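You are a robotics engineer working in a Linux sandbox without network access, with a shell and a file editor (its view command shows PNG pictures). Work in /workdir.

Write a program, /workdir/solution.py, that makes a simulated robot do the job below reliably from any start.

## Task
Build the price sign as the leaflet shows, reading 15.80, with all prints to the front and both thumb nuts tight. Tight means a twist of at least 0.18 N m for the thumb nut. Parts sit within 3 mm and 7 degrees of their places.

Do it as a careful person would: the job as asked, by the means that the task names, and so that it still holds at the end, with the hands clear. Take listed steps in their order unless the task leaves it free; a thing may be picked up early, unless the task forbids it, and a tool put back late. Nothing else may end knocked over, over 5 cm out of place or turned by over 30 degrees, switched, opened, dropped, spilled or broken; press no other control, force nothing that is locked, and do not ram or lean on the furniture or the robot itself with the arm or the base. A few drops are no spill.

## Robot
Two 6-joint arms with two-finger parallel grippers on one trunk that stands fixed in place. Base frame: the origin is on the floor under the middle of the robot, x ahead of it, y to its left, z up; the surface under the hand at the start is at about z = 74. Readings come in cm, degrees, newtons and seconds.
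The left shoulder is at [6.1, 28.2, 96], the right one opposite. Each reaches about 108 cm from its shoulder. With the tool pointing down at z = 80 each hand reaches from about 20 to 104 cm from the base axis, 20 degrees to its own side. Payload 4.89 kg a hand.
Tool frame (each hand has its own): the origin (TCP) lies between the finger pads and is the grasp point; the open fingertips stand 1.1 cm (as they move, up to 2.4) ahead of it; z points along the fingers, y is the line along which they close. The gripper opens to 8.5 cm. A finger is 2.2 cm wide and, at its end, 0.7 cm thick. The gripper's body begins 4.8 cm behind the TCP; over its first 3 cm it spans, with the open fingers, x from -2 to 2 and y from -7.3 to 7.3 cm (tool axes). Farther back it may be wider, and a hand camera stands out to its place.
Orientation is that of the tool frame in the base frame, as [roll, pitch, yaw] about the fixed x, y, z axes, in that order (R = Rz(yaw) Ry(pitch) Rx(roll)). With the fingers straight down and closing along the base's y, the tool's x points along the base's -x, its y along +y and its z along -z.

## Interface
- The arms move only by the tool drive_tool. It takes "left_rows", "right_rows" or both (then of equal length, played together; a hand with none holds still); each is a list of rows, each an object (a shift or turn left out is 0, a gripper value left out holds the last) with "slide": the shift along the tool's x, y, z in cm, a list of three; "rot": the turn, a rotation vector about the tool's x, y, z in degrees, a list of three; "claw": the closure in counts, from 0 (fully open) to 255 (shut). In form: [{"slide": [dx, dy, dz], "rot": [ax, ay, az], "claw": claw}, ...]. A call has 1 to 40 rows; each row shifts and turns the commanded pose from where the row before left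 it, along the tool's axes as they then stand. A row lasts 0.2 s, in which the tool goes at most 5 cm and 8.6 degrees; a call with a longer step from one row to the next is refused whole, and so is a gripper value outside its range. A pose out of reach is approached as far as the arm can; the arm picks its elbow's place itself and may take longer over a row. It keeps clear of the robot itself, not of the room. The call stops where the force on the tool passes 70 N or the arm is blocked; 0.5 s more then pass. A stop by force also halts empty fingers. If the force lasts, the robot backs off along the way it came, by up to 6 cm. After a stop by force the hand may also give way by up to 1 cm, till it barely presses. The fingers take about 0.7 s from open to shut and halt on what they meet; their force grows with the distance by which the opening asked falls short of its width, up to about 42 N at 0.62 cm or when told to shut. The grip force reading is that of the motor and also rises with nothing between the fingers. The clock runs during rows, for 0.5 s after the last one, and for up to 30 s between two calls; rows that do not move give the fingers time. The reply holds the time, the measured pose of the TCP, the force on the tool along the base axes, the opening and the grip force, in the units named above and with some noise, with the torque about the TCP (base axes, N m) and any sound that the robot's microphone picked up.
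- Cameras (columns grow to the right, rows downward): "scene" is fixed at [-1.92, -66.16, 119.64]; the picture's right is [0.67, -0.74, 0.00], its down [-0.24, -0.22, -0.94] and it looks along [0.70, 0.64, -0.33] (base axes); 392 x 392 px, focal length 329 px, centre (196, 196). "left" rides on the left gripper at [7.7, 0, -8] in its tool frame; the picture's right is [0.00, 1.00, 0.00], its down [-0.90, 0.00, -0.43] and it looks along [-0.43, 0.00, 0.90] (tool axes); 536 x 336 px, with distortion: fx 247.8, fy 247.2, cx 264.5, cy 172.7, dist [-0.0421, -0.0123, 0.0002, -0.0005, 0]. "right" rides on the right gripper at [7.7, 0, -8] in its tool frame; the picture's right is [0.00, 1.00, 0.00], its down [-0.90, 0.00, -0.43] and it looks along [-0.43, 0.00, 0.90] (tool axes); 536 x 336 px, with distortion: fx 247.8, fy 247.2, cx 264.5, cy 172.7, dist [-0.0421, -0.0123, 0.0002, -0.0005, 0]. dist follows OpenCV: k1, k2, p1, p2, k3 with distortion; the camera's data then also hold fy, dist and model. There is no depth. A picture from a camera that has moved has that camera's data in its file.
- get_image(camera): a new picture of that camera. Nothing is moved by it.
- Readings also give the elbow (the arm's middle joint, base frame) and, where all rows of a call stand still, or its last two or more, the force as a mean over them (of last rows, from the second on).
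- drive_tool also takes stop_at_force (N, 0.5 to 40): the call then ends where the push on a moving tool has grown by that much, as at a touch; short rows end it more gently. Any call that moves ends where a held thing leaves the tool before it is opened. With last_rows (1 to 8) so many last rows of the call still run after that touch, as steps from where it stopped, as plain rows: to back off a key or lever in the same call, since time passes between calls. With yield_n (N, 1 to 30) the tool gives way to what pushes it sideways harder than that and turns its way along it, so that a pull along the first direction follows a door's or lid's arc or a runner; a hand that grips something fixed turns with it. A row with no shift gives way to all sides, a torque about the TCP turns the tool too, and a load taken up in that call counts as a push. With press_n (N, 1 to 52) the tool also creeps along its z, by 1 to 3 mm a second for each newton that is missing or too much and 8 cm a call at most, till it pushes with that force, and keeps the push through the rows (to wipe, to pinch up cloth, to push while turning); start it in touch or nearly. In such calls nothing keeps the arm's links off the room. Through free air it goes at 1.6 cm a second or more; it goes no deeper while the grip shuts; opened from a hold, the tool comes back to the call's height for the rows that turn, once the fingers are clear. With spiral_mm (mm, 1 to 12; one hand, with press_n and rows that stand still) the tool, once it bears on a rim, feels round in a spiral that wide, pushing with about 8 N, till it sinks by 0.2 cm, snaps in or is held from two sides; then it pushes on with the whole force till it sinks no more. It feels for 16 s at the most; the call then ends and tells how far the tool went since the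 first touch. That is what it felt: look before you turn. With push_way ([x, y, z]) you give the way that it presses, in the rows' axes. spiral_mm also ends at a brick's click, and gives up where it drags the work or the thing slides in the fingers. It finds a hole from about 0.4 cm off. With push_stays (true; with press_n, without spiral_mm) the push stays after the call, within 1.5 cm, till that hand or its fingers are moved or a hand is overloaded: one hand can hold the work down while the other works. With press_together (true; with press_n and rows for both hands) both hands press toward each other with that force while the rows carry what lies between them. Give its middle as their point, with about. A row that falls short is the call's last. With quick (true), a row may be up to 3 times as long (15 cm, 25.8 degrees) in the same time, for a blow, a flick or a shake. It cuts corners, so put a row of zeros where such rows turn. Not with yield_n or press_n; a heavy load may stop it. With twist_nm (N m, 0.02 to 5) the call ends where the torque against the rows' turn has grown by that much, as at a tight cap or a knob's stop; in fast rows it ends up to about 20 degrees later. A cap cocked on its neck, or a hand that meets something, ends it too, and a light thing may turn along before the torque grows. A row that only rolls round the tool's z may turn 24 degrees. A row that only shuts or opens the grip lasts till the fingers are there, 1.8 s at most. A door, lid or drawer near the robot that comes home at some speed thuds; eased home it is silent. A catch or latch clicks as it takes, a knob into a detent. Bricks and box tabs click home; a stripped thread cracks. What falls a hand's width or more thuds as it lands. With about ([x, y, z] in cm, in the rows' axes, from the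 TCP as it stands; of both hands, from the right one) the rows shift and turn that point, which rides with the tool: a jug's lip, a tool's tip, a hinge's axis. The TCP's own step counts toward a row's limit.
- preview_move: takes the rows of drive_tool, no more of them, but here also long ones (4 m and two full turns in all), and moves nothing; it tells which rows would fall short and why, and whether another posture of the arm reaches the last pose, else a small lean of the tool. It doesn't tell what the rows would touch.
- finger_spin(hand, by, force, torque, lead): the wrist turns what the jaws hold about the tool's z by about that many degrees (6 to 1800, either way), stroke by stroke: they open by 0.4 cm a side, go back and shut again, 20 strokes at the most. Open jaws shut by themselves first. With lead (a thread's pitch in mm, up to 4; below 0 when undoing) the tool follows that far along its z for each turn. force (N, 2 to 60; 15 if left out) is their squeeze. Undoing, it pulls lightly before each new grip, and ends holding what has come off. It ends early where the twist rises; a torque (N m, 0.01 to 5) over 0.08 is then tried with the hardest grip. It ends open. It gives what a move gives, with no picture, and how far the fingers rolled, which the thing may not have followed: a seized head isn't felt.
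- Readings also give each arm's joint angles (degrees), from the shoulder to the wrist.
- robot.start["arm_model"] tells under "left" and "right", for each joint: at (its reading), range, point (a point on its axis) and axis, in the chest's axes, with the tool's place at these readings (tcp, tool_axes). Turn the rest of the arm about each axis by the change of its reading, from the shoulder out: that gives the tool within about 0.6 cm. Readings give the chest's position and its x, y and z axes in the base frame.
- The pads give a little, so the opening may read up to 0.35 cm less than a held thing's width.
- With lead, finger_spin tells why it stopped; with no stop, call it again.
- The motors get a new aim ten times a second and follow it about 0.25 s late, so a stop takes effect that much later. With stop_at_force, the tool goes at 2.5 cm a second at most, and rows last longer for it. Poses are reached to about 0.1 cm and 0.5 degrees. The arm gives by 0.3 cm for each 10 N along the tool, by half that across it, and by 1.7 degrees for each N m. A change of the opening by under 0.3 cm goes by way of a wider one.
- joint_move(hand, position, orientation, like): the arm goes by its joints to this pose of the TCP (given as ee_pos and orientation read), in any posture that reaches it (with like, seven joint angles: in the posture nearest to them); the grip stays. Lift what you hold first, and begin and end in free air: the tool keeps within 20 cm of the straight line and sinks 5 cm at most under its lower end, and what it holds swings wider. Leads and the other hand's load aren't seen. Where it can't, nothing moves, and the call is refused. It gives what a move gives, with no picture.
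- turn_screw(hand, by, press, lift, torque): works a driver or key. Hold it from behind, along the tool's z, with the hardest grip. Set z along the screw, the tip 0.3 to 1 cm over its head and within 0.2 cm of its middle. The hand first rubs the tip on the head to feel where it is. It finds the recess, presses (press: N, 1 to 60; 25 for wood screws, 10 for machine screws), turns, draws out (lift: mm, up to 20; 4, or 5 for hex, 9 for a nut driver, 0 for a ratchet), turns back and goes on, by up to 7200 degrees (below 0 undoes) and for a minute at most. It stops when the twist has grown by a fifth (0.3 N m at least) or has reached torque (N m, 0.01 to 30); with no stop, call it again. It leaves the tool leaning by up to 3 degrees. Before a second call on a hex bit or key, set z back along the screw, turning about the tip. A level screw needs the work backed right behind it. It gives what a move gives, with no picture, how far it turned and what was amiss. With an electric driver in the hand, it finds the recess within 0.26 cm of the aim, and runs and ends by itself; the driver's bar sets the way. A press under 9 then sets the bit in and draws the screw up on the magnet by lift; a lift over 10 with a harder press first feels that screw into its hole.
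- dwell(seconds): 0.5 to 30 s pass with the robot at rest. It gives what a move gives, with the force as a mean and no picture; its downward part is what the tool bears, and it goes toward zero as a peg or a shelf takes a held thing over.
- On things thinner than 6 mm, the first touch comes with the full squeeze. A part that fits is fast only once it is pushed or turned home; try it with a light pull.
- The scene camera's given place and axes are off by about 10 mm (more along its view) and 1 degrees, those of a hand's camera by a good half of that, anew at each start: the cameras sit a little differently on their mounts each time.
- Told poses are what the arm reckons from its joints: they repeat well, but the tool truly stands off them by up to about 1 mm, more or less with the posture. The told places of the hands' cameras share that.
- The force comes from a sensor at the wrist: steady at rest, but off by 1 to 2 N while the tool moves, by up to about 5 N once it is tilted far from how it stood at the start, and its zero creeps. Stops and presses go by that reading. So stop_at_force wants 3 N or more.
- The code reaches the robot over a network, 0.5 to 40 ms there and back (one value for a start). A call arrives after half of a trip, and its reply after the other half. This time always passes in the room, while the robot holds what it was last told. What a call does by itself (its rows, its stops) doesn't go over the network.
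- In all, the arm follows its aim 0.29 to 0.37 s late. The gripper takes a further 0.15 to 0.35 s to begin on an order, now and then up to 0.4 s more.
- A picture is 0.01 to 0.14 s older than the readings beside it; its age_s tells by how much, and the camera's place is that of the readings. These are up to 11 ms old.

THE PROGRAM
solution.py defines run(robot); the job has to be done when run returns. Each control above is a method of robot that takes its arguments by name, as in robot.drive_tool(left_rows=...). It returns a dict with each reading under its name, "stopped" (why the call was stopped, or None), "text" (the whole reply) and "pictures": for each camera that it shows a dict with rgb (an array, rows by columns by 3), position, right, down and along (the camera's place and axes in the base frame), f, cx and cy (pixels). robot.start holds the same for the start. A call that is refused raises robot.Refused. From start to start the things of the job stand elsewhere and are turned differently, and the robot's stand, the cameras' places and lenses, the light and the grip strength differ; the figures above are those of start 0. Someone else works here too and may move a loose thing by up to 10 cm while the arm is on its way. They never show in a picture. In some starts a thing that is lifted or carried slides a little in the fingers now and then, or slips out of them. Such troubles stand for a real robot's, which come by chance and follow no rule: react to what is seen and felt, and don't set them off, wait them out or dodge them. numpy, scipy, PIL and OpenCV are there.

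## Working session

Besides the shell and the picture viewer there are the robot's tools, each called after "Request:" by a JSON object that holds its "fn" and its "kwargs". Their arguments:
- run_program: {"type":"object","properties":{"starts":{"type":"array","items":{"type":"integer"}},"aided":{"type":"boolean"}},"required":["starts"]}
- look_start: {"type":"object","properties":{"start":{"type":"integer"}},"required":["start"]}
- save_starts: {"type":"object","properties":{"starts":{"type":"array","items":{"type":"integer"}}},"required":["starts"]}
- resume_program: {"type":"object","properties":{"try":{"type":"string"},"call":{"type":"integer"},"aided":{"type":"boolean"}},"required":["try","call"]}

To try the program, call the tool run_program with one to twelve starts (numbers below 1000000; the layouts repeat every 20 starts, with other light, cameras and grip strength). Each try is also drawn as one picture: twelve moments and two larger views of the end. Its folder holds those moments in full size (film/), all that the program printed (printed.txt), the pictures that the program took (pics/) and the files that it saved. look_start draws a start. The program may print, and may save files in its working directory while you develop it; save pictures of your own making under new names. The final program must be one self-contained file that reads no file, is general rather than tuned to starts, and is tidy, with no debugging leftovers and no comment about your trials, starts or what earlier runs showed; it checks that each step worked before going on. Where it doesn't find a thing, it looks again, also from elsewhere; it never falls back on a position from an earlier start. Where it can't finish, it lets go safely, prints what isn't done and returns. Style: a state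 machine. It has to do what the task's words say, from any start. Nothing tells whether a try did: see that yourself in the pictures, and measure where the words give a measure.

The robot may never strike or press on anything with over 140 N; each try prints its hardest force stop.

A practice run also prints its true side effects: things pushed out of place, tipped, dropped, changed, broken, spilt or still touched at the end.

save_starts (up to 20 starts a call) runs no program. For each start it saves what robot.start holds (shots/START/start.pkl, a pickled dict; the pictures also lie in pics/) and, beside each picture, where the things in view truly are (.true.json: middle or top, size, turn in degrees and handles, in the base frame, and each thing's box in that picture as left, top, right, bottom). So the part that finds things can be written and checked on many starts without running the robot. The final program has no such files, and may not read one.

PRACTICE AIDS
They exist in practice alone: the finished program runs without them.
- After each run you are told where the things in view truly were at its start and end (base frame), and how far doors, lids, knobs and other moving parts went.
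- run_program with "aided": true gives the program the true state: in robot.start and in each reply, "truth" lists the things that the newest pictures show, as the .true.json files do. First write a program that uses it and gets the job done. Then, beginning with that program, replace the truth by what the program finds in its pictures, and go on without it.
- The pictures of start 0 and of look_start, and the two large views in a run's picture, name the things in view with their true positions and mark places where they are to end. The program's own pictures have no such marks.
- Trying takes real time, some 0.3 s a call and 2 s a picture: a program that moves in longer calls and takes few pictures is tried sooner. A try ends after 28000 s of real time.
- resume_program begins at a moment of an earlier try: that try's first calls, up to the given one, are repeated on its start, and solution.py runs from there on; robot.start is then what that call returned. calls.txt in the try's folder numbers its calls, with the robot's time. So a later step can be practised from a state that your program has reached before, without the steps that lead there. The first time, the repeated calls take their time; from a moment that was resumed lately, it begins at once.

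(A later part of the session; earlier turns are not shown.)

```bash
cd /workdir && cat src/g_scene.py src/d_parts.py
```

```text
# ---------------------------------------------------------------- what stands where

SHAPES = {'base': base_solids, 'post': post_solids, 'bar': bar_solids, 'board': board_solids, 'rail': rail_solids,
          'nut': nut_solids, 'star': star_solids, 'leaflet': leaflet_solids, 'post rack': post_holder_solids,
          'tile rack': lambda: rack_solids(26, 0.92), 'board rack': lambda: rack_solids(24, 0.5),
          'star rack': lambda: rack_solids(9, 0.5)}
LOADS = {'tile rack': [('tile', x, 0) for x in RACK_SLOTS], 'post rack': [('post', -3.5, 0), ('post', 3.5, 180)],
         'board rack': [('board', 0, 0)], 'star rack': [('star', 0, 0)]}
PATCHES = {
    'base': [Patch('orange', 1.5, both(30.3), both(8.9)), Patch('plain', 1.5, both(10), both(1.1, -3.4), None)],
    'rail': [Patch('orange', 1.2, both(29.2), both(2.4))],
    'bar': [Patch('dark', 1.2, both(24.4), both(1.8)), Patch('plain', 1.2, both(24.4), both(6), None)],
    'nut': [Patch('dark', 1.2, both(2.1), both(2.1)), Patch('plain', 1.2, both(6), both(6), None)],
    'tile rack': [Patch('wood', 2.0, both(26), both(4.4))],
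    'star rack': [Patch('wood', 2.0, both(9), both(4.4))],
    'board rack': [Patch('wood', 2.0, both(24), both(4.4))],
    'post rack': [Patch('wood', 0.8, both(12), both(6))],
    'leaflet': [Patch('white', 0.8, both(42), (0.2, 1.4), None), Patch('table', 0, both(42), (-2.5, -0.6), None),
                Patch('white', 4, both(42), (-1, 5))],
}
RIDER_PATCHES = {'tile': ('print', 2.0), 'star': ('red', 6.0), 'board': ('cool', 24.0)}
KIT = ('base', 'leaflet', 'tile rack', 'tile rack', 'star rack', 'board rack', 'post rack', 'rail', 'bar', 'nut', 'nut')
LEAST_MATCH = {'base': 0.27, 'leaflet': 0.14, 'tile rack': 0.45, 'star rack': 0.48, 'board rack': 0.27,
               'post rack': 0.28, 'rail': 0.5, 'bar': 0.52, 'nut': 0.68}
ON_TABLE = spread(1.5, 1.5, 0.03, 0.03, 0.03, 8)
SURE = 0.46
STILL = (0, 1)


class Thing(Body):
    """A part, a rack or the base. What stands in a carrier moves with it."""

    def __init__(self, kind, pose, carrier=None):
        self.kind, self.carrier, self.home, self.print = kind, carrier, None, None
        self.placed, self.astray = False, False
        self.name = 'unread' if kind == 'tile' else kind
        super().__init__(tile_solids(self.name) if kind == 'tile' else SHAPES[kind](), pose)

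    def label(self, name):
        if self.kind == 'tile':
            self.name, self.solids = name, tile_solids(name)

    @property
    def height(self):
        return bounds(self.solids)[1][2]

    @property
    def middle(self):
        return apply(self.pose, np.mean(bounds(self.solids), 0))

    @property
    def root(self):
        return self.carrier or self


class Scene:
    """The things found so far, the walls and, while both hands are at one part, the one that keeps still."""

    def __init__(self):
        self.things, self.front_edge, self.left_edge = [], 20.0, 80.0
        self.hand = []

    @property
    def back_edge(self):
        """The table reaches at least as far as the leaflet's stand."""
        return min([t.pose[0, 3] + 21 for t in self.every('leaflet')] + [115.0])

    def walls(self):
        """The walls, and the robot's own trunk."""
        return [Body([box('unknown', (-30, 20), both(90), (0, 100))], np.eye(4)),
                Body([box('unknown', (-60, 160), (0, 30), (0, 220))], shift(y=self.left_edge)),
                Body([box('unknown', (0, 30), (-160, 160), (0, 220))], shift(x=self.back_edge))]

    def shapes(self, but):
        """All but that thing as obstacles, each in its true shape."""
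        return Obstacles(pieces([t for t in self.things if t is not but]) + self.walls(), TABLE_HEIGHT)

    def map(self, views):
        return Map(views, (self.front_edge + 1, self.back_edge - 4), (-56, self.left_edge - 1))

    def every(self, kind):
        return [t for t in self.things if t.kind == kind]

    def riders(self, thing):
        return [t for t in self.things if t.carrier is thing]

    def whole(self, thing):
        """The thing and what stands in it, as one body."""
        extra = [s.moved(inv(thing.pose) @ t.pose) for t in self.riders(thing) for s in t.solids]
        return Body(thing.solids + extra, thing.pose)

    def move(self, thing, pose):
        for rider in self.riders(thing):
            rider.pose = pose @ inv(thing.pose) @ rider.pose
        thing.pose = pose

    def around(self, thing):
        """What else may hide the thing in a picture."""
        return self.hand + [t for t in self.things
                            if thing not in (t, t.carrier) and np.linalg.norm(t.pose[:2, 3] - thing.pose[:2, 3]) < 35]

    def refine(self, thing, views, reach):
        """Fit a thing that is within reach (cm) of its pose to the views; gives the share of confirmed edges."""
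        body, others = self.whole(thing), self.around(thing)
        length = np.ptp(bounds(thing.solids), axis=0)[0]
        swing = STILL if thing.kind == 'nut' else (min(12, 70 * reach / length), 9)
        snap(body, views, others, step_grid((reach, 17), (reach, 17), STILL, STILL, STILL, swing))
        fit = Fit(views, {body: ON_TABLE}, others, reaches=(4, 2.5))
        self.move(thing, planar(*body.pose[:2, 3], TABLE_HEIGHT, yaw_of(body.pose)))
        return fit.support(body)

    def confirm(self, thing, view):
        """Touch up a thing's pose if the view shows it about there; else leave it and give False."""
        was, body = thing.pose, self.whole(thing)
        fit = Fit([view], {body: spread(0.15, 0.15, 0.03, 0.03, 0.03, 0.4)}, self.around(thing), reaches=(4, 2.5))
        self.move(thing, planar(*body.pose[:2, 3], TABLE_HEIGHT, yaw_of(body.pose)))
        note('confirm', fit.support(body))
        if fit.support(body) > SURE or self.refine(thing, [view], 1.0) > SURE:
            return True
        self.move(thing, was)
        return False

    def align(self, views, thing):
        """Correct the views' poses by a thing whose pose is taken as right."""
        Fit(views, {}, self.around(thing), [self.whole(thing)], slip=spread(0.15, 0.15, 0.1, 0.2, 0.2, 0.3),
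            reaches=(4, 2.5))

    def measure(self, part, views, steps, allowed):
        """The share of a part's edges that the views confirm, and its pose relative to where it is taken to be."""
        bodies, others = [Body(part.solids, part.pose) for _ in range(2)], self.around(part)
        snap(bodies[1], views, others, steps)
        shares = [Fit(views, {body: allowed}, others, reaches=(3, 2)).share(body) for body in bodies]
        best = int(shares[1] > shares[0] + 0.02)
        return shares[best], inv(part.pose) @ bodies[best].pose

    def post_lean(self, post, views):
        """How far a post's top stands off its place, along the sign."""
        miss = self.measure(post, views, step_grid(STILL, STILL, STILL, STILL, (2.5, 11), STILL),
                            spread(0.05, 0.05, 0.05, 0.3, 1.5, 2))[1]
        return apply(miss, (0, 0, STUD_HEIGHT))[0] * (post.pose[:3, 0] @ post.carrier.pose[:3, 0])

    def free_places(self, part, rest, near, tried=()):
        """Poses of a part that rests that way on the table with room all round; the best and nearest first,
        but rather not where it was tried before."""
        brink = Body([box('unknown', (0, self.front_edge + 3), both(200), (0, 100))], np.eye(4))
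        others, places = Obstacles(self.things + self.walls() + [brink], 0), []
        rest = shift(*-apply(rest, np.mean(bounds(part.solids), 0))[:2]) @ rest
        spots = np.array([shift(x, y) for x in range(41, 78, 3) for y in range(-36, 37, 3)])
        for yaw in range(0, 360, 30):
            pose = turn('z', yaw) @ rest
            balls = body_balls(Body(part.solids, pose))
            rooms = others.clearances(spots, balls[np.linspace(0, len(balls) - 1, 12).astype(int)])
            merits = np.minimum(rooms, 12) - 0.05 * np.linalg.norm(spots[:, :2, 3] - near[:2, 3], axis=1)
            merits -= sum(1.5 * (np.linalg.norm(spots[:, :2, 3] - old[:2, 3], axis=1) < 7) for old in tried)
            places += [(merits[k] - 0.01 * gap(pose, near)[1], spots[k] @ pose) for k in np.argsort(-merits)[:40:8]]
        return [pose for _, pose in sorted(places, key=lambda place: -place[0])]

    def patches(self, thing):
        patches = list(PATCHES[thing.kind])
        for rider in self.riders(thing):
            if rider.kind in RIDER_PATCHES and not rider.placed:
                tint, width = RIDER_PATCHES[rider.kind]
                x = (inv(thing.pose) @ rider.pose)[0, 3]
                patches.append(Patch(tint, 6.0, both(width, x), both(0.7), None, True))
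        return patches

    def vacant(self, thing, x, y):
        """Where on a grid the thing's middle could be without lying in another thing."""
        free = np.ones(x.shape, bool)
        for other in self.things:
            if other is not thing and other.carrier is None:
                low, high = bounds(other.solids)
                local = apply(inv(other.pose), np.stack([x, y, np.full_like(x, TABLE_HEIGHT)], -1))[..., :2]
                free &= (np.maximum(low[:2] - local, local - high[:2]) > 0.9).any(-1)
        return free

    def locate(self, thing, area, yaws, strictness=1.0, within=999.0):
        """Look for the thing in the mapped area and put it at the best match. False if nothing matches."""
        was, matches = thing.pose, []

        def allowed(x, y):
            return self.vacant(thing, x, y) & (np.hypot(x - was[0, 3], y - was[1, 3]) < within)

        count, apart = {'base': (7, 7.0), 'leaflet': (7, 3.0)}.get(thing.kind, (3, 3.0))
        for score, pose in area.search(self.patches(thing), yaws, count, apart, allowed):
            if not matches or score > 0.7 * matches[0][1]:
                self.move(thing, pose)
                support = self.refine(thing, area.views, 2.0)
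                vacant = self.vacant(thing, *thing.pose[:2, 3:]).all()
                matches.append((score * (support + 0.25) * vacant, score, thing.pose, support))
        best = max(matches, key=lambda match: match[0])
        thing.matches = matches
        found = best[0] > strictness * LEAST_MATCH[thing.kind]
        self.move(thing, best[2] if found else was)
        return found

    def discover(self, kind, area, strictness=1.0):
        """Add a thing of that kind, with what stands in it, if the area shows one."""
        thing = Thing(kind, np.eye(4))
        new = [thing] + [Thing(part, planar(x, 0, RACK_FLOOR, yaw), thing) for part, x, yaw in LOADS.get(kind, [])]
        self.things += new
        yaws = {'base': range(-180, 180, 3), 'nut': (0,), 'leaflet': range(-120, -59, 3)}.get(kind, range(-180, 0, 3))
        if not self.locate(thing, area, yaws, strictness):
            self.things = [t for t in self.things if t not in new]

    def missing(self):
        kinds = list(KIT)
        for thing in self.things:
            if thing.kind in kinds:
                kinds.remove(thing.kind)
        return kinds


# ---------------------------------------------------------------- prints and grooves

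SEGMENTS = {'a': (both(1.65), both(0.5, 6.2)), 'g': (both(1.65), both(0.5, 4.15)), 'd': (both(1.65), both(0.5, 2.1)),
            'f': (both(0.5, -0.92), (4.25, 6.0)), 'b': (both(0.5, 0.92), (4.25, 6.0)),
            'e': (both(0.5, -0.92), (2.3, 4.05)), 'c': (both(0.5, 0.92), (2.3, 4.05)),
            'i': (both(0.45), (2.35, 6.0)), 'p': (both(0.65), both(0.65, 2.2))}
GLYPHS = {'0': 'abcdef', '1': 'i', '2': 'abdeg', '3': 'abcdg', '4': 'bcfg', '5': 'acdfg', '6': 'acdefg', '7': 'abc',
          '8': 'abcdefg', '9': 'abcdfg', '.': 'p', None: ''}


def face(view, part, xs, zs, y):
    """The colours on an upright plane of a part, in cells of a millimetre."""
    x, z = np.meshgrid(np.arange(*xs, 0.1), np.arange(*zs, 0.1))
    return view.sample(view.pixels(apply(part.pose, np.stack([x, np.full_like(x, y), z], -1))))


def redness(rgb):
    return ramp(rgb[..., 1] / (rgb[..., 0] + 10), 0.75, 0.35)


def glyph_picture(name):
    x, z = np.meshgrid(np.arange(-1.3, 1.31, 0.1), np.arange(1.7, 6.61, 0.1))
    picture = np.zeros_like(x)
    for xs, zs in (SEGMENTS[key] for key in GLYPHS[name]):
        picture[(x > xs[0]) & (x < xs[1]) & (z > zs[0]) & (z < zs[1])] = 1
    return cv2.GaussianBlur(picture, (0, 0), 0.8)


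def read_tile(rgb):
    """What is printed on a tile's face, given with a margin; None if nothing can be read."""
    ink = redness(rgb)
    if ink.mean() > 0.52:
        return 'unit' if (ink[8:-8, 8:-8] < 0.4).mean() > 0.05 else None

    def misfit(name):
        picture = glyph_picture(name)
        windows = np.lib.stride_tricks.sliding_window_view(ink, picture.shape).reshape(-1, *picture.shape)
        return min(np.abs(cv2.GaussianBlur(window - picture, (0, 0), 1.5)).max() for window in windows)

    misfits = {name: misfit(name) for name in GLYPHS}
    best, second = sorted(misfits, key=misfits.get)[:2]
    note('misfits', best, misfits[best], second, misfits[second])
    return best if misfits[best] < 0.85 * misfits[second] else None


def read_front(view, part):
    """The name of a tile, the board or the star if the view shows its print on the front, else None."""
    if part.kind == 'tile':
        return read_tile(face(view, part, (-1.7, 1.71), (1.3, 7.01), -0.4))
    if part.kind == 'board':
        note('teal', tints(face(view, part, both(22), (2, 6.5), -0.2))['teal'].mean())
        return 'board' if tints(face(view, part, both(22), (2, 6.5), -0.2))['teal'].mean() > 0.15 else None
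    note('red', tints(face(view, part, both(3.6), (4.4, 6.0), -0.2))['red'].mean())
    return 'star' if tints(face(view, part, both(3.6), (4.4, 6.0), -0.2))['red'].mean() < 0.6 else None


def label_shown(views, pose):
    """How much the views show of the white FRONT label where a base in that pose has it."""
    spots = apply(pose, [(x, -3.4, PLATE) for x in range(-4, 5)])
    return np.median([tints(view.sample(view.pixels(spots)))['plain'] for view in views])


def groove_turn(views, post):
    """By how much to turn a post's frame to have its x toward the groove, which shows as a notch in its top:
    darker than that, or less blue. None if the views leave it in doubt."""
    spot = np.array([(x, y, POST_HEIGHT) for x in (0.55, 0.68, 0.8) for y in (-0.3, -0.1, 0.1, 0.3)])
    points = np.vstack([apply(post.pose @ turn('z', angle), spot) for angle in (0, 90, 180, 270)])
    stud, signs = rod('steel', 0, 0, 0.42, (POST_HEIGHT, STUD_HEIGHT + 0.1)), []
    for view in views:
        eye = view.pose[:3, 3]
        hidden = cast(eye, points - eye, [(post.pose, stud)] + [(view.tool, s) for s in view.masks])[0] < 1
        r, g, b = view.sample(view.pixels(points)).T
        sign = np.ma.array(12 * (r - b) / (r + g + b + 20) - np.log(r + g + b + 20), mask=hidden).reshape(4, -1)
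        signs.append(sign - np.ma.median(sign))
    levels = np.ma.hstack(signs).mean(1).filled(0)
    note('groove', levels)
    second, best = np.argsort(levels)[-2:]
    return 90 * best if levels[best] - levels[second] > 0.15 else None


# ---------------------------------------------------------------- the kit
# Every part has its origin in the middle of its foot, x along the sign in the way of reading,
# y to the back and z up. A post's groove lies on its +x side.

TABLE_HEIGHT = 74.0
PLATE, POST_X = 1.6, 13.3
TILE_HEIGHT, POST_HEIGHT, STUD_HEIGHT = 7.0, 16.0, 18.4
RACK_FLOOR, RACK_RIM = 0.8, 2.0
RACK_SLOTS = (-9.9, -3.3, 3.3, 9.9)
POCKETS = {'1': -9.87, '5': -5.77, '.': -2.57, '8': 0.63, '0': 4.73, 'unit': 9.23}
TILE_WIDTHS = {'.': 1.6, 'unit': 4.2}


def base_solids():
    solids = [box('orange', both(30.28), both(8.9), (0.35, 1.46)),
              box('white', both(10.05), both(1.25, -3.4), (1.63, 1.65)),
              box('black', both(23.4), both(1.48), (PLATE, 2.73)),
              box('unknown', both(23.8), both(0.8), (2.6, 2.74))]
    for x in (-POST_X, POST_X):
        solids += [box('black', both(2.87, x), both(2.87), (PLATE, 4.35)),
                   box('unknown', both(2.2, x), both(2.2), (4.2, 4.36))]
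    return solids


def tile_solids(name):
    if name == 'unread':
        return [box('unknown', both(4.2), both(0.8), (0, TILE_HEIGHT))]
    width = TILE_WIDTHS.get(name, 3.4)
    solids = [box('red' if name == 'unit' else 'yellow', both(width - 0.04), both(0.79), (0.02, 6.97))]
    return solids + [box('unknown', both(width - 0.9), (-0.41, -0.39), (1.3, 6.3))]


def post_solids():
    """The sides of a post mirror the table; its top looks bluish."""
    return [box('mirror', both(2), both(2), (0, 15.9)), box('steel', (-1, 0.4), both(2), (15.9, 15.97)),
            box('steel', (0.4, 1), (-1, -0.53), (15.9, 15.97)), box('steel', (0.4, 1), (0.53, 1), (15.9, 15.97)),
            box('unknown', (0.45, 1.01), both(1.0), (7, 15.91)), rod('steel', 0, 0, 0.3, (15.97, STUD_HEIGHT))]


def bar_solids():
    return [box('black', both(24.36), both(1.78), (0.06, 1.34)), box('black', both(25.55), both(0.37), (0.1, 1.35))]


def board_solids():
    return [box('white', both(25.55), both(0.41), (0, 7.18)), box('teal', both(24.3), (-0.215, -0.2), (0.25, 6.98)),
            box('unknown', both(23), (-0.225, -0.2), (0.8, 6.3))]


def rail_solids():
    return [box('orange', both(29.17), both(2.39), (0.04, 1.18)), box('black', both(3.08), both(1.07), (1.18, 2.57)),
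            box('unknown', both(2.4), both(0.5), (2.5, 2.58))] + \
           [rod('hole', x, 0, 0.36, (1.17, 1.19)) for x in (-POST_X, POST_X)]


def nut_solids():
    return [rod('black', 0, 0, 1.28, (0.6, 1.52)), rod('brass', 0, 0, 0.62, (0.01, 0.6)),
            rod('hole', 0, 0, 0.3, (0, 1.6))]


def star_solids():
    return [box('red', both(2.37), both(0.38), (0, 3)), box('unknown', both(4.4), (-0.2, -0.18), (4, 6.4))] + \
           [box('red', both(5.03), both(0.38), both(5.03), shift(z=5.2) @ turn('y', 45 + 30 * k)) for k in range(3)]


def rack_solids(length, slot):
    return [box('wood', both(length - 0.05), (s * slot / 2, s * 2.2), (0.6, 1.95)) for s in (-1, 1)] + \
           [box('unknown', both(length - 0.1), both(4.3), (0, 0.6))]


def post_holder_solids():
    return [box('wood', both(11.97), both(5.98), (0, 0.74))] + \
           [box('wood', both(3.7, x), both(3.7), (0.74, 2.97)) for x in (-3.5, 3.5)]


def leaflet_solids():
    return [box('paper', both(42), (0, 0.2), (0, 29.7), turn('x', -27)),
            box('figures', both(39), (-0.02, 0), (1.5, 28.2), turn('x', -27))]


def finger_tip(opening):
    """How far the fingertips stand ahead of the grasp point."""
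    return 2.4 - 1.3 * (max(opening, 0.0) / 8.5) ** 2.5


def finger_solids(opening):
    tip, y, solids = finger_tip(opening), opening / 2, [box('unknown', both(5.0), both(7.6), (-12, -4.6))]
    for s in (-1, 1):
        solids += [box('unknown', both(2.3), (s * (y - 0.03), s * (y + 0.78)), (tip - 4, tip + 0.05)),
                   box('unknown', both(1.9), (s * (y + 0.7), s * (y + 1.5)), (tip - 5, tip - 0.7)),
                   box('unknown', both(4.2), (s * (y + 0.1), s * (y + 2.4)), (-9, tip - 3.2)),
                   box('unknown', both(3.2), (s * y, s * max(y + 5.0, 6.6)), (-9, tip - 3.7))]
    return solids


def hand_solids(opening):
    """The whole hand, with its wrist and its camera."""
    return finger_solids(opening) + [box('unknown', both(8.4), both(8.4), (-34, -8.5)),
                                     box('unknown', both(4), both(14.6), (-9, -4.8)),
                                     box('unknown', (2, 10.5), both(5), (-12.6, -6.5))]
```

```bash
cd /workdir && cat src/h_stray.py src/k_pinch.py
```

```text
# ---------------------------------------------------------------- a part that has fallen

TINT_OF = {'black': 'dark', 'hole': 'dark', 'white': 'cool', 'teal': 'cool', 'mirror': 'steel'}
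PRINTED = ('tile', 'star', 'board')
LEAST_MERIT = 0.58
ROUGH_CLIMB = ((24, 2.0), (12, 1.0), (6, 0.4))
FINE_CLIMB = ((100, 1.2), (50, 0.6), (20, 0.3), (8, 0.15))


def skin(solids, count):
    """About count spots on the surface of a part: their places, their areas as vectors along the normals,
    and their materials. A print counts as what it is printed on."""
    low, high = bounds(solids)
    size, plain, spots = high - low, [], []
    for s in solids:
        plain.append((np.eye(4), Solid(MATERIALS[plain[-1][1].material], s.pose, s.half, s.is_round)
                      if s.material == UNKNOWN else s))
    cell = np.sqrt(2 * (size @ np.roll(size, 1)) / count)
    for k, side in product(range(3), (-1, 1)):
        counts = np.where(np.arange(3) == k, 1, np.maximum(2, np.round(size / cell))).astype(int)
        grid = np.meshgrid(*(a + (np.arange(n) + 0.5) / n * d for a, d, n in zip(low, size, counts)))
        eye = (low + high) / 2 + 500 * side * np.eye(3)[k]
        rays = np.stack(grid, -1).reshape(-1, 3) - eye
        depth, material, normal = cast(eye, rays, plain)
        hit = np.isfinite(depth)
        normal[normal[:, k] * side < 0.1] = side * np.eye(3)[k]
        area = np.prod(size / counts) / size[k] / np.abs(normal[hit]).sum(1, keepdims=True)
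        spots.append((eye + rays[hit] * depth[hit, None], normal[hit] * area, material[hit]))
    return (np.concatenate(column) for column in zip(*spots))


class Silhouette:
    """Where several views show a part's colours that no known thing accounts for, and the poses that explain it."""

    def __init__(self, part, views, scene):
        self.part, self.views, self.scene = part, views, scene
        self.points, self.areas, self.materials = skin(part.solids, 260)
        low, high = bounds(part.solids)
        self.middle, self.half = frame((low + high) / 2), (high - low) / 2
        names = [TINT_OF.get(MATERIALS[m], MATERIALS[m]) for m in self.materials]
        names, self.layer = np.unique(names, return_inverse=True)
        self.pictures = [self.picture(view, names) for view in views]
        self.supports = Obstacles(pieces(scene.things), TABLE_HEIGHT)
        self.dice = np.random.default_rng(0)

    def picture(self, view, names):
        """The view without distortion: for each tint, 1 where it is unexplained and -1 where it is lacking;
        and the depth of the known things."""
        camera, scene = view.camera, self.scene
        grid = np.stack(np.meshgrid(*map(np.arange, camera.size)), -1)
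        rays = np.dstack([(grid - camera.centre) / camera.focal, np.ones(grid.shape[:2])])
        placed = [(t.pose, s) for t in scene.things for s in t.solids if s.material != UNKNOWN or t.kind == 'board']
        table = box('table', (scene.front_edge + 1, scene.back_edge - 3), (-75, scene.left_edge - 1),
                    (70, TABLE_HEIGHT - 0.3))
        placed += [(np.eye(4), table)] + [(view.tool, s) for s in view.masks]
        depth, material, _ = cast(view.pose[:3, 3], rays[::2, ::2].reshape(-1, 3) @ view.pose[:3, :3].T, placed)
        depth, material = (a.reshape(rays[::2, ::2].shape[:2]).repeat(2, 0).repeat(2, 1) for a in (depth, material))
        shown, layers = tints(view.sample(camera.pixels(rays), cv2.GaussianBlur(view.rgb, (0, 0), 0.7))), []
        gaps = np.ones((9, 9) if self.part.kind in PRINTED else (3, 3))
        for name in names:
            tint = cv2.morphologyEx(shown[name], cv2.MORPH_CLOSE, gaps)
            explained = (tints(PALETTE)[name] > 0.3)[material] | np.isin(material, (FIGURES, UNKNOWN)) | np.isinf(depth)
            explained = cv2.dilate(explained.astype(np.uint8), np.ones((7, 7)))
            layers.append(cv2.GaussianBlur(tint * (2 - explained) - 1, (0, 0), 1.0))
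        return np.pad(layers, ((0, 0), (1, 1), (1, 1))), np.pad(depth, 1, constant_values=np.inf)

    def weigh(self, poses):
        """For each pose, the picture area that agrees with it less that which doesn't, and the area in all."""
        poses = poses.astype(np.float32)
        points = poses[:, :3, :3] @ self.points.T.astype(np.float32) + poses[:, :3, 3:]
        areas = poses[:, :3, :3] @ self.areas.T.astype(np.float32)
        sizes = np.linalg.norm(self.areas, axis=1).astype(np.float32)
        telling = (self.materials != MIRROR) | (areas[:, 2] > 0.5 * sizes)
        lowest = points[:, 2].min(1) - TABLE_HEIGHT
        astray = np.maximum(np.maximum(-0.1 - lowest, lowest - 21), 0)
        score, total = np.zeros(len(poses)), np.full(len(poses), 1e-6)
        for view, (layers, depth) in zip(self.views, self.pictures):
            T, camera = view.pose.astype(np.float32), view.camera
            rays = points - T[:3, 3:]
            x, y, z = np.moveaxis(T[:3, :3].T @ rays, 1, 0)
            z = np.maximum(z, 14)
            area = np.maximum(-(areas * rays).sum(1), 0) / z ** 3 * float(camera.focal.prod())
            u, v = (np.clip(w / z * float(f) + float(c + 1.5), 0, n + 1).astype(int)
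                    for w, f, c, n in zip((x, y), camera.focal, camera.centre, camera.size))
            agreement = np.where(depth[v, u] < z - 0.3, -0.1, layers[self.layer, v, u] * telling)
            score += (area * agreement).sum(1)
            total += (area * telling).sum(1)
        return score - 0.3 * astray * total, total

    def climb(self, poses, stages):
        """Improve the poses by random steps; each stage gives how many to keep and the size (cm) of the steps."""
        middle, half = self.middle, self.half
        levers = np.r_[1, 1, 1, np.hypot(np.roll(half, 1), np.roll(half, 2)) / 1.5]
        for keep, size in stages:
            poses = poses[np.argsort(-self.weigh(poses)[0])[:keep]]
            keep = len(poses)
            for _ in range(8):
                steps = self.dice.normal(size=(keep * 16, 6)) * self.dice.random((keep * 16, 6)) * size / levers
                steps[::16] = 0
                tries = poses.repeat(16, 0) @ middle @ step_frames(steps) @ inv(middle)
                poses = tries[self.weigh(tries)[0].reshape(keep, 16).argmax(1) + 16 * np.arange(keep)]
        return poses[np.argsort(-self.weigh(poses)[0])]

    def turned(self, count):
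        """Poses at the origin that are turned every way, half of them square to the table."""
        turns = Rotation.from_euler('z', self.dice.uniform(0, 7, (count, 1))) * \
            Rotation.create_group('O')[self.dice.integers(0, 24, count)]
        steps = np.c_[np.zeros((count, 3)), turns.as_rotvec()]
        steps[::2, 3:] = Rotation.from_quat(self.dice.normal(size=(count, 4))).as_rotvec()[::2]
        return step_frames(steps)

    def guesses(self, count):
        """Poses on or a little over the table, each of which lays a spot of the part on an unexplained pixel."""
        guesses = [np.empty((0, 4, 4))]
        for view, (layers, _) in zip(self.views, self.pictures):
            pixels = np.argwhere(layers.max(0) > 0.2)[:, ::-1] - 1
            if len(pixels):
                poses, camera, eye = self.turned(count), view.camera, view.pose[:3, 3]
                rays = np.c_[(self.dice.choice(pixels, count) - camera.centre) / camera.focal, np.ones(count)]
                rays = rays @ view.pose[:3, :3].T
                upward = poses[:, 2, :3] @ self.areas.T / np.linalg.norm(self.areas, axis=1)
                telling = upward > np.where(self.materials == MIRROR, 0.5, -0.1)
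                chosen = self.points[(self.dice.random(telling.shape) * telling).argmax(1)]
                spots = np.einsum('nij,nj->ni', poses[:, :3, :3], chosen)
                heights = spots[:, 2] - (poses[:, 2, :3] @ self.points.T).min(1) + 8 * self.dice.random(count) ** 3
                depths = (TABLE_HEIGHT + heights - eye[2]) / np.minimum(rays[:, 2], -0.1)
                poses[:, :3, 3] = eye + rays * depths[:, None] - spots
                guesses.append(poses)
        return np.concatenate(guesses)

    def candidates(self, near):
        """The spots where the part may be and their merits, the likeliest first."""
        poses, matches = self.guesses(8000), []
        for _ in range(16):
            if len(poses):
                middles = (poses @ self.middle)[:, :2, 3]
                seed = middles[np.linalg.norm(middles - near[:2], axis=1).argmin()]
                local = np.linalg.norm(middles - seed, axis=1) < 8 + self.half.max()
                pose = self.climb(poses[local][:2000], ROUGH_CLIMB)[:1]
                matches.append((np.divide(*self.weigh(pose))[0], pose))
                poses = poses[~local]
        results = [self.polish(pose) for _, pose in sorted(matches, key=lambda match: -match[0])[:6]]
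        return [((pose @ self.middle)[:3, 3], merit) for pose, merit in sorted(results, key=lambda r: -r[1])]

    def trace(self, spot):
        """The pose of the part, which lies about the spot, and its merit."""
        around = step_frames(np.c_[spot + self.dice.normal(size=(2000, 3)), np.zeros((2000, 3))])
        poses = np.concatenate([around @ self.turned(2000) @ inv(self.middle), self.guesses(2000)])
        near = np.linalg.norm((poses @ self.middle)[:, :3, 3] - spot, axis=1) < 6
        expected = [self.part.pose] if np.linalg.norm(self.part.middle - spot) < 6 else []
        return self.polish([*self.climb(poses[near], FINE_CLIMB)[:4], *expected])

    def best_fit(self, starts):
        """Fit the part to the edges from each pose; gives the best result and its merit (up to 1)."""
        middle, results = self.middle, []
        solids = [s.moved(inv(middle)) for s in self.part.solids]
        for start in starts:
            body = Body(solids, start @ middle)
            fit = Fit(self.views, {body: spread(0.6, 0.6, 0.6, 8, 8, 8)}, self.scene.things, reaches=(5, 3, 2))
            results.append((body.pose @ inv(middle), fit.share(body)))
        poses, shares = map(np.array, zip(*results))
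        scores, totals = self.weigh(poses)
        afloat = self.supports.clearances(poses, np.c_[self.points, np.zeros(len(self.points))])
        shares -= 0.3 * ramp(afloat, 0.5, 1.5)
        note('trace', shares, scores / totals.max())
        best = np.argmax(shares + 1.5 * scores / totals.max())
        return poses[best], (2 * shares[best] + scores[best] / totals[best]) / 3

    def polish(self, poses):
        """The best pose, and its merit, that the edges give from these: as they are, squared and flipped."""
        pose, _ = self.best_fit([*poses, *(squared(pose, self.points) for pose in poses)])
        body = self.part.solids[0].pose
        for axis in 'xy':
            pose, merit = self.best_fit([pose, squared(pose, self.points), pose @ body @ turn(axis, 180) @ inv(body)])
        rest = squared(pose, self.points)
        on_table = abs(apply(rest, self.points)[:, 2].min() - TABLE_HEIGHT) < 0.01
        moved = np.linalg.norm(apply(rest, self.points) - apply(pose, self.points), axis=1).max()
        return rest if on_table and moved < 0.3 else pose, merit


def squared(pose, points):
    """The pose turned about its top till one of its axes is vertical, and set on the table if that is near."""
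    k = np.abs(pose[2, :3]).argmax()
    axis, world = pose[:3, k] * np.sign(pose[2, k]), apply(pose, points)
    top = frame(world[world @ axis > np.quantile(world @ axis, 0.8) - 0.01].mean(0))
    pose = top @ frame(rot=Rotation.align_vectors([(0, 0, 1)], [axis])[0].as_matrix()) @ inv(top) @ pose
    height = apply(pose, points)[:, 2].min() - TABLE_HEIGHT
    return shift(z=-height * (height < 1.0)) @ pose


def print_on(view, part, margin=0.0):
    """The hues on the part's front."""
    width, y = (np.ptp(bounds(part.solids), axis=0)[:2] / 2).round(1)
    xs, zs = (both(3.6), (4.2, 6.4)) if part.kind == 'star' else (both(2 * width - 0.5), (1.8, 6.6))
    rgb = face(view, part, np.add(xs, (-margin, margin + 0.01)), np.add(zs, (-margin, margin + 0.01)), -y)
    return cv2.GaussianBlur(rgb / (rgb.sum(2, keepdims=True) + 20), (0, 0), 1.2)


def orient(part, views):
    """Of the poses in which a printed part looks the same but for its print, give it the one that shows the print
    as it was read. False if none does, as when it lies on its face."""
    pose, centre, matches = part.pose, shift(z=part.height / 2), []
    for spin, flip in product((0, 180), (0,) if part.kind == 'star' else (0, 180)):
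        part.pose = pose @ centre @ turn('z', spin) @ turn('y', flip) @ inv(centre)
        eyes = [apply(inv(part.pose @ centre), view.pose[:3, 3]) for view in views]
        seen = [print_on(view, part, 0.2) for view, eye in zip(views, eyes) if -eye[1] > 0.25 * np.linalg.norm(eye)]
        scores = [cv2.matchTemplate(hues, part.print, cv2.TM_CCOEFF_NORMED).max() for hues in seen
                  if hues[3:-3, 3:-3].std((0, 1)).sum() > 0.35 * part.print.std((0, 1)).sum()]
        matches.append((max(scores, default=0.0), part.pose))
    note('orient', np.array([m[0] for m in matches]))
    score, best = max(matches, key=lambda match: match[0])
    part.pose = best if score > 0.5 else pose
    return score > 0.5


# ---------------------------------------------------------------- taking up a part as it lies
# A part is righted in steps, from one rest on the table to the next. A rest is given as a turn from upright;
# from the slanting ones the part tips on by itself.

RESTS = {'tile': (('y', 90), ('x', 90)), 'post': (('x', 90), ('y', 90)), 'nut': (('x', 58), ('x', 90), ('x', 180)),
         'bar': (('x', 42), ('x', 90)), 'rail': (('x', 45), ('x', 90), ('x', 135))}
PINCH_DEPTHS = np.r_[-6, -4.5, -3, -2, -1.5, np.arange(-1, 0.8, 0.07), 0.9, 1.2, 1.6]
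PINCH_GAP = 0.9
MOST_LEAN = 63


def finger_balls(opening):
    """The hand as balls, with the very corners of its fingers."""
    tip, y = finger_tip(opening), opening / 2
    corners = [(x, y + out, tip, 0) for x in (-1.1, 0, 1.1) for out in (0, 0.7)]
    corners += [(x, y + 1.35, tip - 0.85, 0) for x in (-0.7, 0.7)]
    return np.vstack([hand_balls(opening), corners, np.multiply(corners, (1, -1, 1, 1))])


def lowest_point(solids, pose):
    """The height of the lowest point of a part."""
    heights = []
    for s in solids:
        T = pose @ s.pose
        across = np.hypot(*T[2, :2]) * s.half[0] if s.is_round else np.abs(T[2, :2]) @ s.half[:2]
        heights.append(T[2, 3] - across - abs(T[2, 2]) * s.half[2])
    return min(heights)


def pinch_boxes(part):
    """The boxes across which a part can be pinched, each with the axis along which the fingers close."""
    body = part.solids[0]
    if part.kind == 'nut':
        up = inv(part.pose)[:3, 2]
        first = np.degrees(np.arctan2(up[1], up[0])) + 90
        return [(Solid('black', body.pose @ turn('z', first + more), (1.28, 0.2, 0.46)), 0)
                for more in (range(0, 180, 30) if abs(up[2]) > 0.95 else (0,))]
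    boxes = [(body, k) for k in range(3) if body.half[k] < 3.7 and (k < 2 or part.kind not in ('star', 'post'))]
    if part.kind == 'star':
        boxes += [(Solid('red', shift(z=5.2) @ turn('y', angle), (3.43, 0.19, 0.95)), 0) for angle in (-15, 15)]
        boxes += [(Solid('red', shift(z=5.2), (2.4, 0.19, 3.0)), 1)]
    return boxes


def rests(part, solid):
    """The poses on the table that are no farther from upright than the part is now."""
    turns = [frame(rot=part.pose[:3, :3])]
    if part.kind in RESTS:
        turns = [turn(axis, sign * angle) @ frame(rot=solid.pose[:3, :3].T) for axis, angle in RESTS[part.kind]
                 for sign in (-1, 1) if angle < max(90, tilt_of(part.pose)) + 20] + [np.eye(4)]
    return [shift(z=TABLE_HEIGHT - lowest_point(part.solids, T)) @ T for T in turns]


class Pinch:
    """A way to take a part as it lies: the tool's pose in the part's frame, the width between the fingers, and
    the rest to which it can be brought. It is let go short of that by drop, where the hand can't go lower."""

    def __init__(self, hold, width, rest, drop, merit):
        self.hold, self.width, self.rest, self.drop, self.merit = hold, width, rest, drop, merit
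        self.opening = min(width + PINCH_GAP, 8.5)


def approaches(part, solid, k):
    """Poses of the tool that close along the box's axis k, with the fingertips at a spot of its side."""
    T = part.pose @ solid.pose
    across = T[:3, k]
    if abs(across[2]) > 0.75:
        return
    down = (across * across[2] - (0, 0, 1)) / np.hypot(*across[:2])
    level = frame(rot=np.column_stack([np.cross(across, down), across, down]))
    long, short = sorted({0, 1, 2} - {k}, key=lambda n: -solid.half[n])
    span = max(0.0, solid.half[long] - 1.1)
    ledge = max(0.0, solid.half[short] - 2.0) * np.sign(T[2, short]) * T[:3, short]
    spots = [offset * T[:3, long] for offset in np.linspace(-span, span, 1 + 2 * min(4, int(span + 0.5)))]
    if part.kind == 'nut':
        spots = [offset * level[:3, 0] for offset in (-0.9, -0.45, 0, 0.45, 0.9)]
    for spot, flip, pitch in product(spots, (0, 180), range(-60, 61, 15)):
        yield frame(T[:3, 3] + ledge + spot) @ level @ turn('z', flip) @ turn('y', pitch) @ \
            shift(z=-finger_tip(2 * solid.half[k]))


def pinches(part, others):
    """The ways in which the fingers can get round the part between the other things, best first."""
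    near = [b for b in pieces(others) if Obstacles([b], 0).clearance(body_balls(part)) < 22]
    things, table = Obstacles(near, TABLE_HEIGHT), Obstacles([], TABLE_HEIGHT)
    centre, found = np.mean(bounds(part.solids), 0), []
    for solid, k in pinch_boxes(part):
        with_part = Obstacles(near + pieces([Body([solid], part.pose) if part.kind == 'nut' else part]), TABLE_HEIGHT)
        width, goals = 2 * solid.half[k], rests(part, solid)
        ticks = [np.arange(0.05 - h, h, 0.1) if n != k else [0] for n, h in enumerate(solid.half)]
        side = apply(solid.pose, np.stack(np.meshgrid(*ticks), -1).reshape(-1, 3))
        shut, wide = finger_balls(width), finger_balls(min(width + PINCH_GAP, 8.5))
        for tool in approaches(part, solid, k):
            tools = tool @ step_frames(np.outer(PINCH_DEPTHS, np.eye(6)[2]))
            rooms = np.minimum.accumulate(with_part.clearances(tools, wide))
            free = np.cumprod((rooms > 0.08) & (things.clearances(tools, shut) > 0.04)).sum()
            holds = inv(part.pose) @ tools[:free]
            for rest in goals if free and lean_of(tool) < MOST_LEAN else ():
                drops = np.maximum(0.12 - table.clearances(rest @ holds, np.vstack([shut, wide])), 0)
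                slanting = abs(wrap(tilt_of(rest), 90)) > 10 or part.kind not in RESTS
                usable = np.flatnonzero(drops <= (2.5 if slanting else 0.3 * (tilt_of(rest) > 1)))
                if lean_of(rest @ holds[0]) > MOST_LEAN or not len(usable):
                    continue
                n = usable[-1]
                x, _, z = apply(inv(holds[n]), side).T
                touching = side[(np.abs(x) < 1.1) & (np.abs(z - finger_tip(width) + 1.85) < 1.85)]
                if len(touching) > 15:
                    firmness = min(len(touching), 80) / 80 - 0.04 * np.linalg.norm(touching.mean(0) - centre)
                    strain = 0.004 * (lean_of(tool) + lean_of(rest @ holds[n])) + 0.2 * drops[n] + 0.03 * width
                    merit = firmness + min(rooms[n], 0.3) - strain - tilt_of(rest) / 45
                    found.append(Pinch(holds[n], width, rest, drops[n], merit))
    return sorted(found, key=lambda pinch: -pinch.merit)


def sequels(part, rest):
    """The best pinches that the part would offer at that rest, with nothing round it."""
    lying = copy(part)
    lying.pose = rest
    found = pinches(lying, [])
    return [pinch for pinch in found[:12] if pinch.merit > found[0].merit - 0.3]


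def leaves_room(part, pinch):
    """Whether a second hand could take the part by its top while it is pinched."""
    hand = Obstacles(pieces([Body(hand_solids(pinch.opening), pinch.hold)]), -99)
    tools = np.array([planar(0, 0, part.height, yaw) @ DOWN for yaw in (0, 180)])
    return hand.clearances(tools, hand_balls(2.0)).max() > 0.5


def drags(part, others):
    """The poses in which shut fingers can press on the part, each with a shift that gives it more room; best first."""
    points, areas, _ = skin(part.solids, 260)
    level = areas @ part.pose[2, :3] > 0.6 * np.linalg.norm(areas, axis=1)
    points, balls, found = apply(part.pose, points), finger_balls(0.0), []
    spots = sorted(points[level], key=lambda spot: np.linalg.norm(spot - part.middle))
    for angle, length in product(np.radians(range(0, 360, 30)), (6, 12)):
        ways = step_frames(np.outer(np.linspace(0, length, 9), [np.cos(angle), np.sin(angle), 0, 0, 0, 0]))
        rooms = others.distances(points + (0, 0, 0.3) + ways[1:, None, :3, 3])
        outward = np.linalg.norm(apply(ways[-1], part.middle)[:2] - (55, 0))
        gain = np.minimum(rooms[-1], 3).mean() + 5 * min(rooms.min(), 0) - 0.01 * (outward + length)
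        for spot, yaw in product(spots[::max(1, len(spots) // 8)], range(0, 360, 45)):
            tool = planar(*spot, yaw) @ DOWN @ shift(z=-finger_tip(0.0))
            room = others.clearances(ways @ tool, balls).min()
            if room > 0.05:
                merit = gain + min(room, 0.3) - 0.1 * np.linalg.norm(spot - part.middle) - 0.001 * abs(wrap(yaw))
                found.append((merit, tool, ways[-1]))
    return [option[1:] for option in sorted(found, key=lambda option: -option[0])]
```

```bash
cd /workdir && cat tools/n.sh; ls runs/038_start221 | tr '\n' ' ' | cut -c1-2500; echo; grep -n -E "SETBACK|DROP|drop|VERIFY|^verify|traced" runs/038_start221/notes.txt | cut -c1-220 | head -80; cat drops.py; cat src/z_dev.py
```

```text
#!/bin/bash
# n.sh run-dir-prefix from-call to-call : notes without the noise
awk -v a=${2:-0} -v b=${3:-99999} '/^\[/{c=substr($1,2)+0} c>=a && c<=b' /workdir/runs/$1*/notes.txt | grep -v "every row\|^    trace\|^    confirm\|^    misfits" | cut -c1-${4:-170}
calls.txt film film.png log.pkl notes.txt pics printed.txt solution.py state_carry_110.pkl state_carry_141.pkl state_carry_168.pkl state_carry_197.pkl state_carry_225.pkl state_carry_255.pkl state_carry_285.pkl state_carry_347.pkl state_carry_375.pkl state_carry_404.pkl state_carry_583.pkl state_carry_592.pkl state_carry_601.pkl state_carry_610.pkl state_carry_619.pkl state_carry_628.pkl state_carry_637.pkl state_carry_646.pkl state_carry_655.pkl state_carry_664.pkl state_carry_673.pkl state_carry_682.pkl state_carry_80.pkl state_choose_123.pkl state_choose_155.pkl state_choose_183.pkl state_choose_211.pkl state_choose_240.pkl state_choose_269.pkl state_choose_362.pkl state_choose_390.pkl state_choose_570.pkl state_choose_64.pkl state_examine_295.pkl state_examine_324.pkl state_examine_90.pkl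 state_grasp_104.pkl state_grasp_130.pkl state_grasp_162.pkl state_grasp_190.pkl state_grasp_218.pkl state_grasp_247.pkl state_grasp_278.pkl state_grasp_340.pkl state_grasp_369.pkl state_grasp_397.pkl state_grasp_577.pkl state_grasp_73.pkl state_insert_113.pkl state_insert_144.pkl state_insert_171.pkl state_insert_200.pkl state_insert_228.pkl state_insert_258.pkl state_insert_350.pkl state_insert_378.pkl state_insert_408.pkl state_inventory_50.pkl state_last_699.pkl state_recover_287.pkl state_recover_82.pkl state_rescue_305.pkl state_search_586.pkl state_search_595.pkl state_search_604.pkl state_search_613.pkl state_search_622.pkl state_search_631.pkl state_search_640.pkl state_search_649.pkl state_search_658.pkl state_search_667.pkl state_search_676.pkl state_set_down_315.pkl state_verify_119.pkl state_verify_151.pkl state_verify_179.pkl state_verify_207.pkl state_verify_236.pkl state_verify_265.pkl state_verify_358.pkl state_verify_386.pkl state_verify_564.pkl 

34:    DROP 1
144:    DROP post
237:    VERIFY FAILED
238:    SETBACK verify the bar does not sit right
252:    SETBACK carry the base is not where it was
258:    SETBACK carry the base is not where it was
264:    SETBACK carry the base is not where it was
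270:    SETBACK carry the base is not where it was
276:    SETBACK carry the base is not where it was
282:    SETBACK carry the base is not where it was
288:    SETBACK carry the base is not where it was
294:    SETBACK carry the base is not where it was
300:    SETBACK carry the base is not where it was
306:    SETBACK carry the base is not where it was
312:    SETBACK carry the base is not where it was
318:    SETBACK carry the base is not where it was


_Job = Job
DROP_KINDS = ('tile', 'post', 'bar', 'board', 'rail', 'nut', 'star')
SKIP = ()
CHANCE = 0.3


class Job(_Job):
    """emulated slips"""
    def choose(self):
        while self.step in SKIP:
            self.step += 1
        return _Job.choose(self)

    def carry(self):
        if not hasattr(self, 'rng'):
            self.rng, self.dropped = np.random.default_rng(int(abs(self.robot.start['right_ee_pos'][0] * 100))), set()
        first = self.step not in self.dropped
        self.dropped.add(self.step)
        if not first or self.part.kind not in DROP_KINDS or self.rng.random() > CHANCE:
            return _Job.carry(self)
        arm = self.arm
        path = arm.route(self.over(self.seat(self.grip.seat_yaw), self.how.hover), self.obstacles(arm))
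        if path is None:
            raise Trouble('no way')
        rows = []
        k = int(self.rng.integers(1, max(2, len(path) - 2)))
        for T in path[:k + 3][:39]:
            step = frame_step(inv(arm.aim) @ T)
            rows.append({'slide': step[:3].tolist(), 'rot': np.degrees(step[3:]).tolist()})
            arm.aim = T
        rows[min(k, len(rows) - 1)]['claw'] = int((8.53 - self.how.width - 1.5) / 0.0334)
        arm.read(self.robot.drive_tool(**{f'{arm.side}_rows': rows})); arm.aim = arm.pose
        print('DROP', self.robot.calls, self.part.name); note('DROP', self.part.name)
        return 'recover'


# ======================= development harness (never part of the final program)
import pickle, time, traceback, os


class Tap:
    def __init__(self, robot, calls=0):
        self._r, self.calls, self.log, self.start = robot, calls, [], robot.start
        self.Refused, self.truth, self.clock, self.label = robot.Refused, {}, 0.0, ''
        self.note(robot.start)

    def note(self, reply):
        for t in reply.get('truth') or []:
            if isinstance(t, dict):
                self.truth.setdefault(t['name'], [])
        seen = {}
        tr = reply.get('truth')
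        if isinstance(tr, dict):
            tr = tr.get('things', [])
        for t in tr or []:
            seen.setdefault(t['name'], []).append(t)
        self.seen = seen or getattr(self, 'seen', {})
        self.clock = reply.get('clock', self.clock)

    def __getattr__(self, name):
        def call(**k):
            self.calls += 1
            t = time.time()
            r = getattr(self._r, name)(**k)
            self.note(r)
            extra = [x for x in r['text'].split('\n') if not x.startswith(('left', 'right', 'chest', 'clock', 'stopped', 'taken', 'fingers', 'strokes'))]
            if name == 'preview_move':
                if 'short' in r['text']: note('PREVIEW', r['text'][:160])
            elif extra and name != 'get_image': note('HEARD', self.calls, extra); print('HEARD', self.calls, self.label, extra)
            self.log.append((self.calls, name, self.label, k, {a: b for a, b in r.items() if a != 'pictures'}, time.time() - t))
            return r
        return call


def dump(job, tap, name):
    class P(pickle.Pickler):
        def persistent_id(self, o):
            if o is tap: return 'robot'
            if isinstance(o, type) and globals().get(o.__name__) is o and o.__module__ == Tap.__module__: return o.__name__
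            if isinstance(o, np.ndarray) and o.ndim == 3 and o.shape[0] == 336: return 'image'
    with open(name, 'wb') as f: P(f).dump(job)


def undump(name, tap):
    class U(pickle.Unpickler):
        def persistent_load(self, p):
            return tap if p == 'robot' else np.zeros((336, 536, 3), np.float32) if p == 'image' else globals()[p]
    with open(name, 'rb') as f: return U(f).load()


NOTES = None


def note(*words):
    print('   ', *[np.round(w, 2) if isinstance(w, (float, np.ndarray)) else (w[0], round(w[1], 2)) if isinstance(w, tuple) and len(w) == 2 else w for w in words], flush=True, file=NOTES)


def brief(T):
    return np.round(np.r_[T[:3, 3], Rotation.from_matrix(T[:3, :3]).as_euler('xyz', degrees=True)], 2)


TRUE_NAMES = {'number one tile': '1', 'number five tile': '5', 'decimal point tile': '.', 'number eight tile': '8',
              'number zero tile': '0', 'unit tile': 'unit', 'number six tile': '6', 'number three tile': '3',
              'grooved post': 'post', 'middle bar': 'bar', 'name board': 'board', 'top rail': 'rail',
              'thumb nut': 'nut', 'offer star': 'star', 'sign base': 'base', 'near tile holder': 'tile rack', 'far tile holder': 'tile rack',
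              'post holder': 'post rack', 'star holder': 'star rack', 'name board holder': 'board rack'}
TRUE_HEIGHT = {'post': 18.4, 'bar': 1.4, 'board': 7.2, 'rail': 2.6, 'nut': 1.6, 'star': 8.8, 'base': 4.4, 'tile': 7.0, 'post rack': 3.0}


def true_pose(t):
    return planar(t['centre'][0], t['centre'][1], t['foot_top_z'][0], t['yaw'])


def where(job, thing):
    return job.arm.pose @ job.arm.load.pose if thing not in job.scene.things and job.arm.load is not None else thing.pose


def truth_of(job, thing):
    T = where(job, thing)
    c = apply(T, (0, 0, TRUE_HEIGHT.get(thing.kind, 2.0) / 2))
    found = [t for n, ts in job.robot.seen.items() if TRUE_NAMES.get(n) == thing.name for t in ts]
    if not found: return None
    t = min(found, key=lambda t: np.linalg.norm(np.array(t['centre']) - c))
    twins = [o for o in job.scene.things if o.name == thing.name and o is not thing]
    if any(np.linalg.norm(o.pose[:2, 3] - t['centre'][:2]) < 1.5 for o in twins): return None
    return t, (np.array(t['centre']) - c) @ T[:3, :3], 0 if thing.kind == 'nut' else wrap(t['yaw'] - yaw_of(T), 180 if thing.kind in ('bar', 'rail') or 'rack' in thing.kind else 360)


def error(job, thing):
    r = truth_of(job, thing)
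    return 'err ?' if r is None else f'err {r[1][0]:.2f} {r[1][1]:.2f} {r[1][2]:.2f} yaw {r[2]:.1f} tilt {r[0]["tilt"]}'


def look(job, where):
    if job.robot.seen and LOOK:
        job.arm.look(); check(job, where)


LOOK = True


def check(job, where):
    """compare all with the truth"""
    held = job.part if job.arm.load is not None else None
    for thing in job.scene.things + ([held] if held else []):
        r = truth_of(job, thing)
        if r is None or thing.astray: continue
        t, d, dy = r
        odd = np.linalg.norm(d) > (0.24 if thing is held else 0.35 if thing.placed else 0.7) or abs(dy) > 4 or t['tilt'] > (1 if thing is held else 4)
        key = np.round(d * 3).tolist() if thing is held else t['centre']
        if odd and getattr(thing, 'told', None) != key:
            thing.told = key
            line = f'EVENT {job.robot.calls} {job.robot.label} {where}: {thing.name} {"held" if thing is held else ""} {error(job, thing)} {t["foot_top_z"]} open {job.arm.opening}'
            note(line); print(line)


def traced(job, oriented):
    t = truth_of(job, job.part)
    line = f'TRACED {job.robot.calls} {job.part.name} at {np.round(job.part.middle, 1)} tilt {tilt_of(job.part.pose):.0f} {oriented}'
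    if t: line += f' err {np.round(np.array(t[0]["centre"]) - job.part.middle, 2)} tilt {t[0]["tilt"]}'
    note(line); print(line)


def run(robot):
    np.set_printoptions(precision=2, suppress=True, linewidth=200)
    global NOTES
    NOTES = open('notes.txt', 'w')
    t0 = time.time()
    if RESUME:
        tap = Tap(robot, int(RESUME.split('_')[-1][:-4]))
        job = undump('/workdir/runs/' + RESUME, tap)
    else:
        tap = Tap(robot)
        job = Job(tap)
    try:
        while job.state != 'end':
            tap.label = f'{job.state} {getattr(job.part, "name", "")}'
            dump(job, tap, f'state_{job.state}_{tap.calls}.pkl') if job.state in DUMP else None
            print(f'[{tap.calls}] {tap.clock:.0f}s {tap.label}', flush=True, file=NOTES)
            if STOP and STOP(job): break
            job.advance()
    except Exception:
        traceback.print_exc(file=NOTES); NOTES.flush(); print('CRASH', tap.label, traceback.format_exc().strip().split('\n')[-1])
    job.report()
    pickle.dump(tap.log, open('log.pkl', 'wb'))
    dump(job, tap, f'state_last_{tap.calls}.pkl')
    print('step', job.step, 'calls', tap.calls, 'pictures', sum(l[1] == 'get_image' for l in tap.log), 'real', round(time.time() - t0), 'own', round(time.time() - t0 - sum(l[-1] for l in tap.log)), 'clock', tap.clock)
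```

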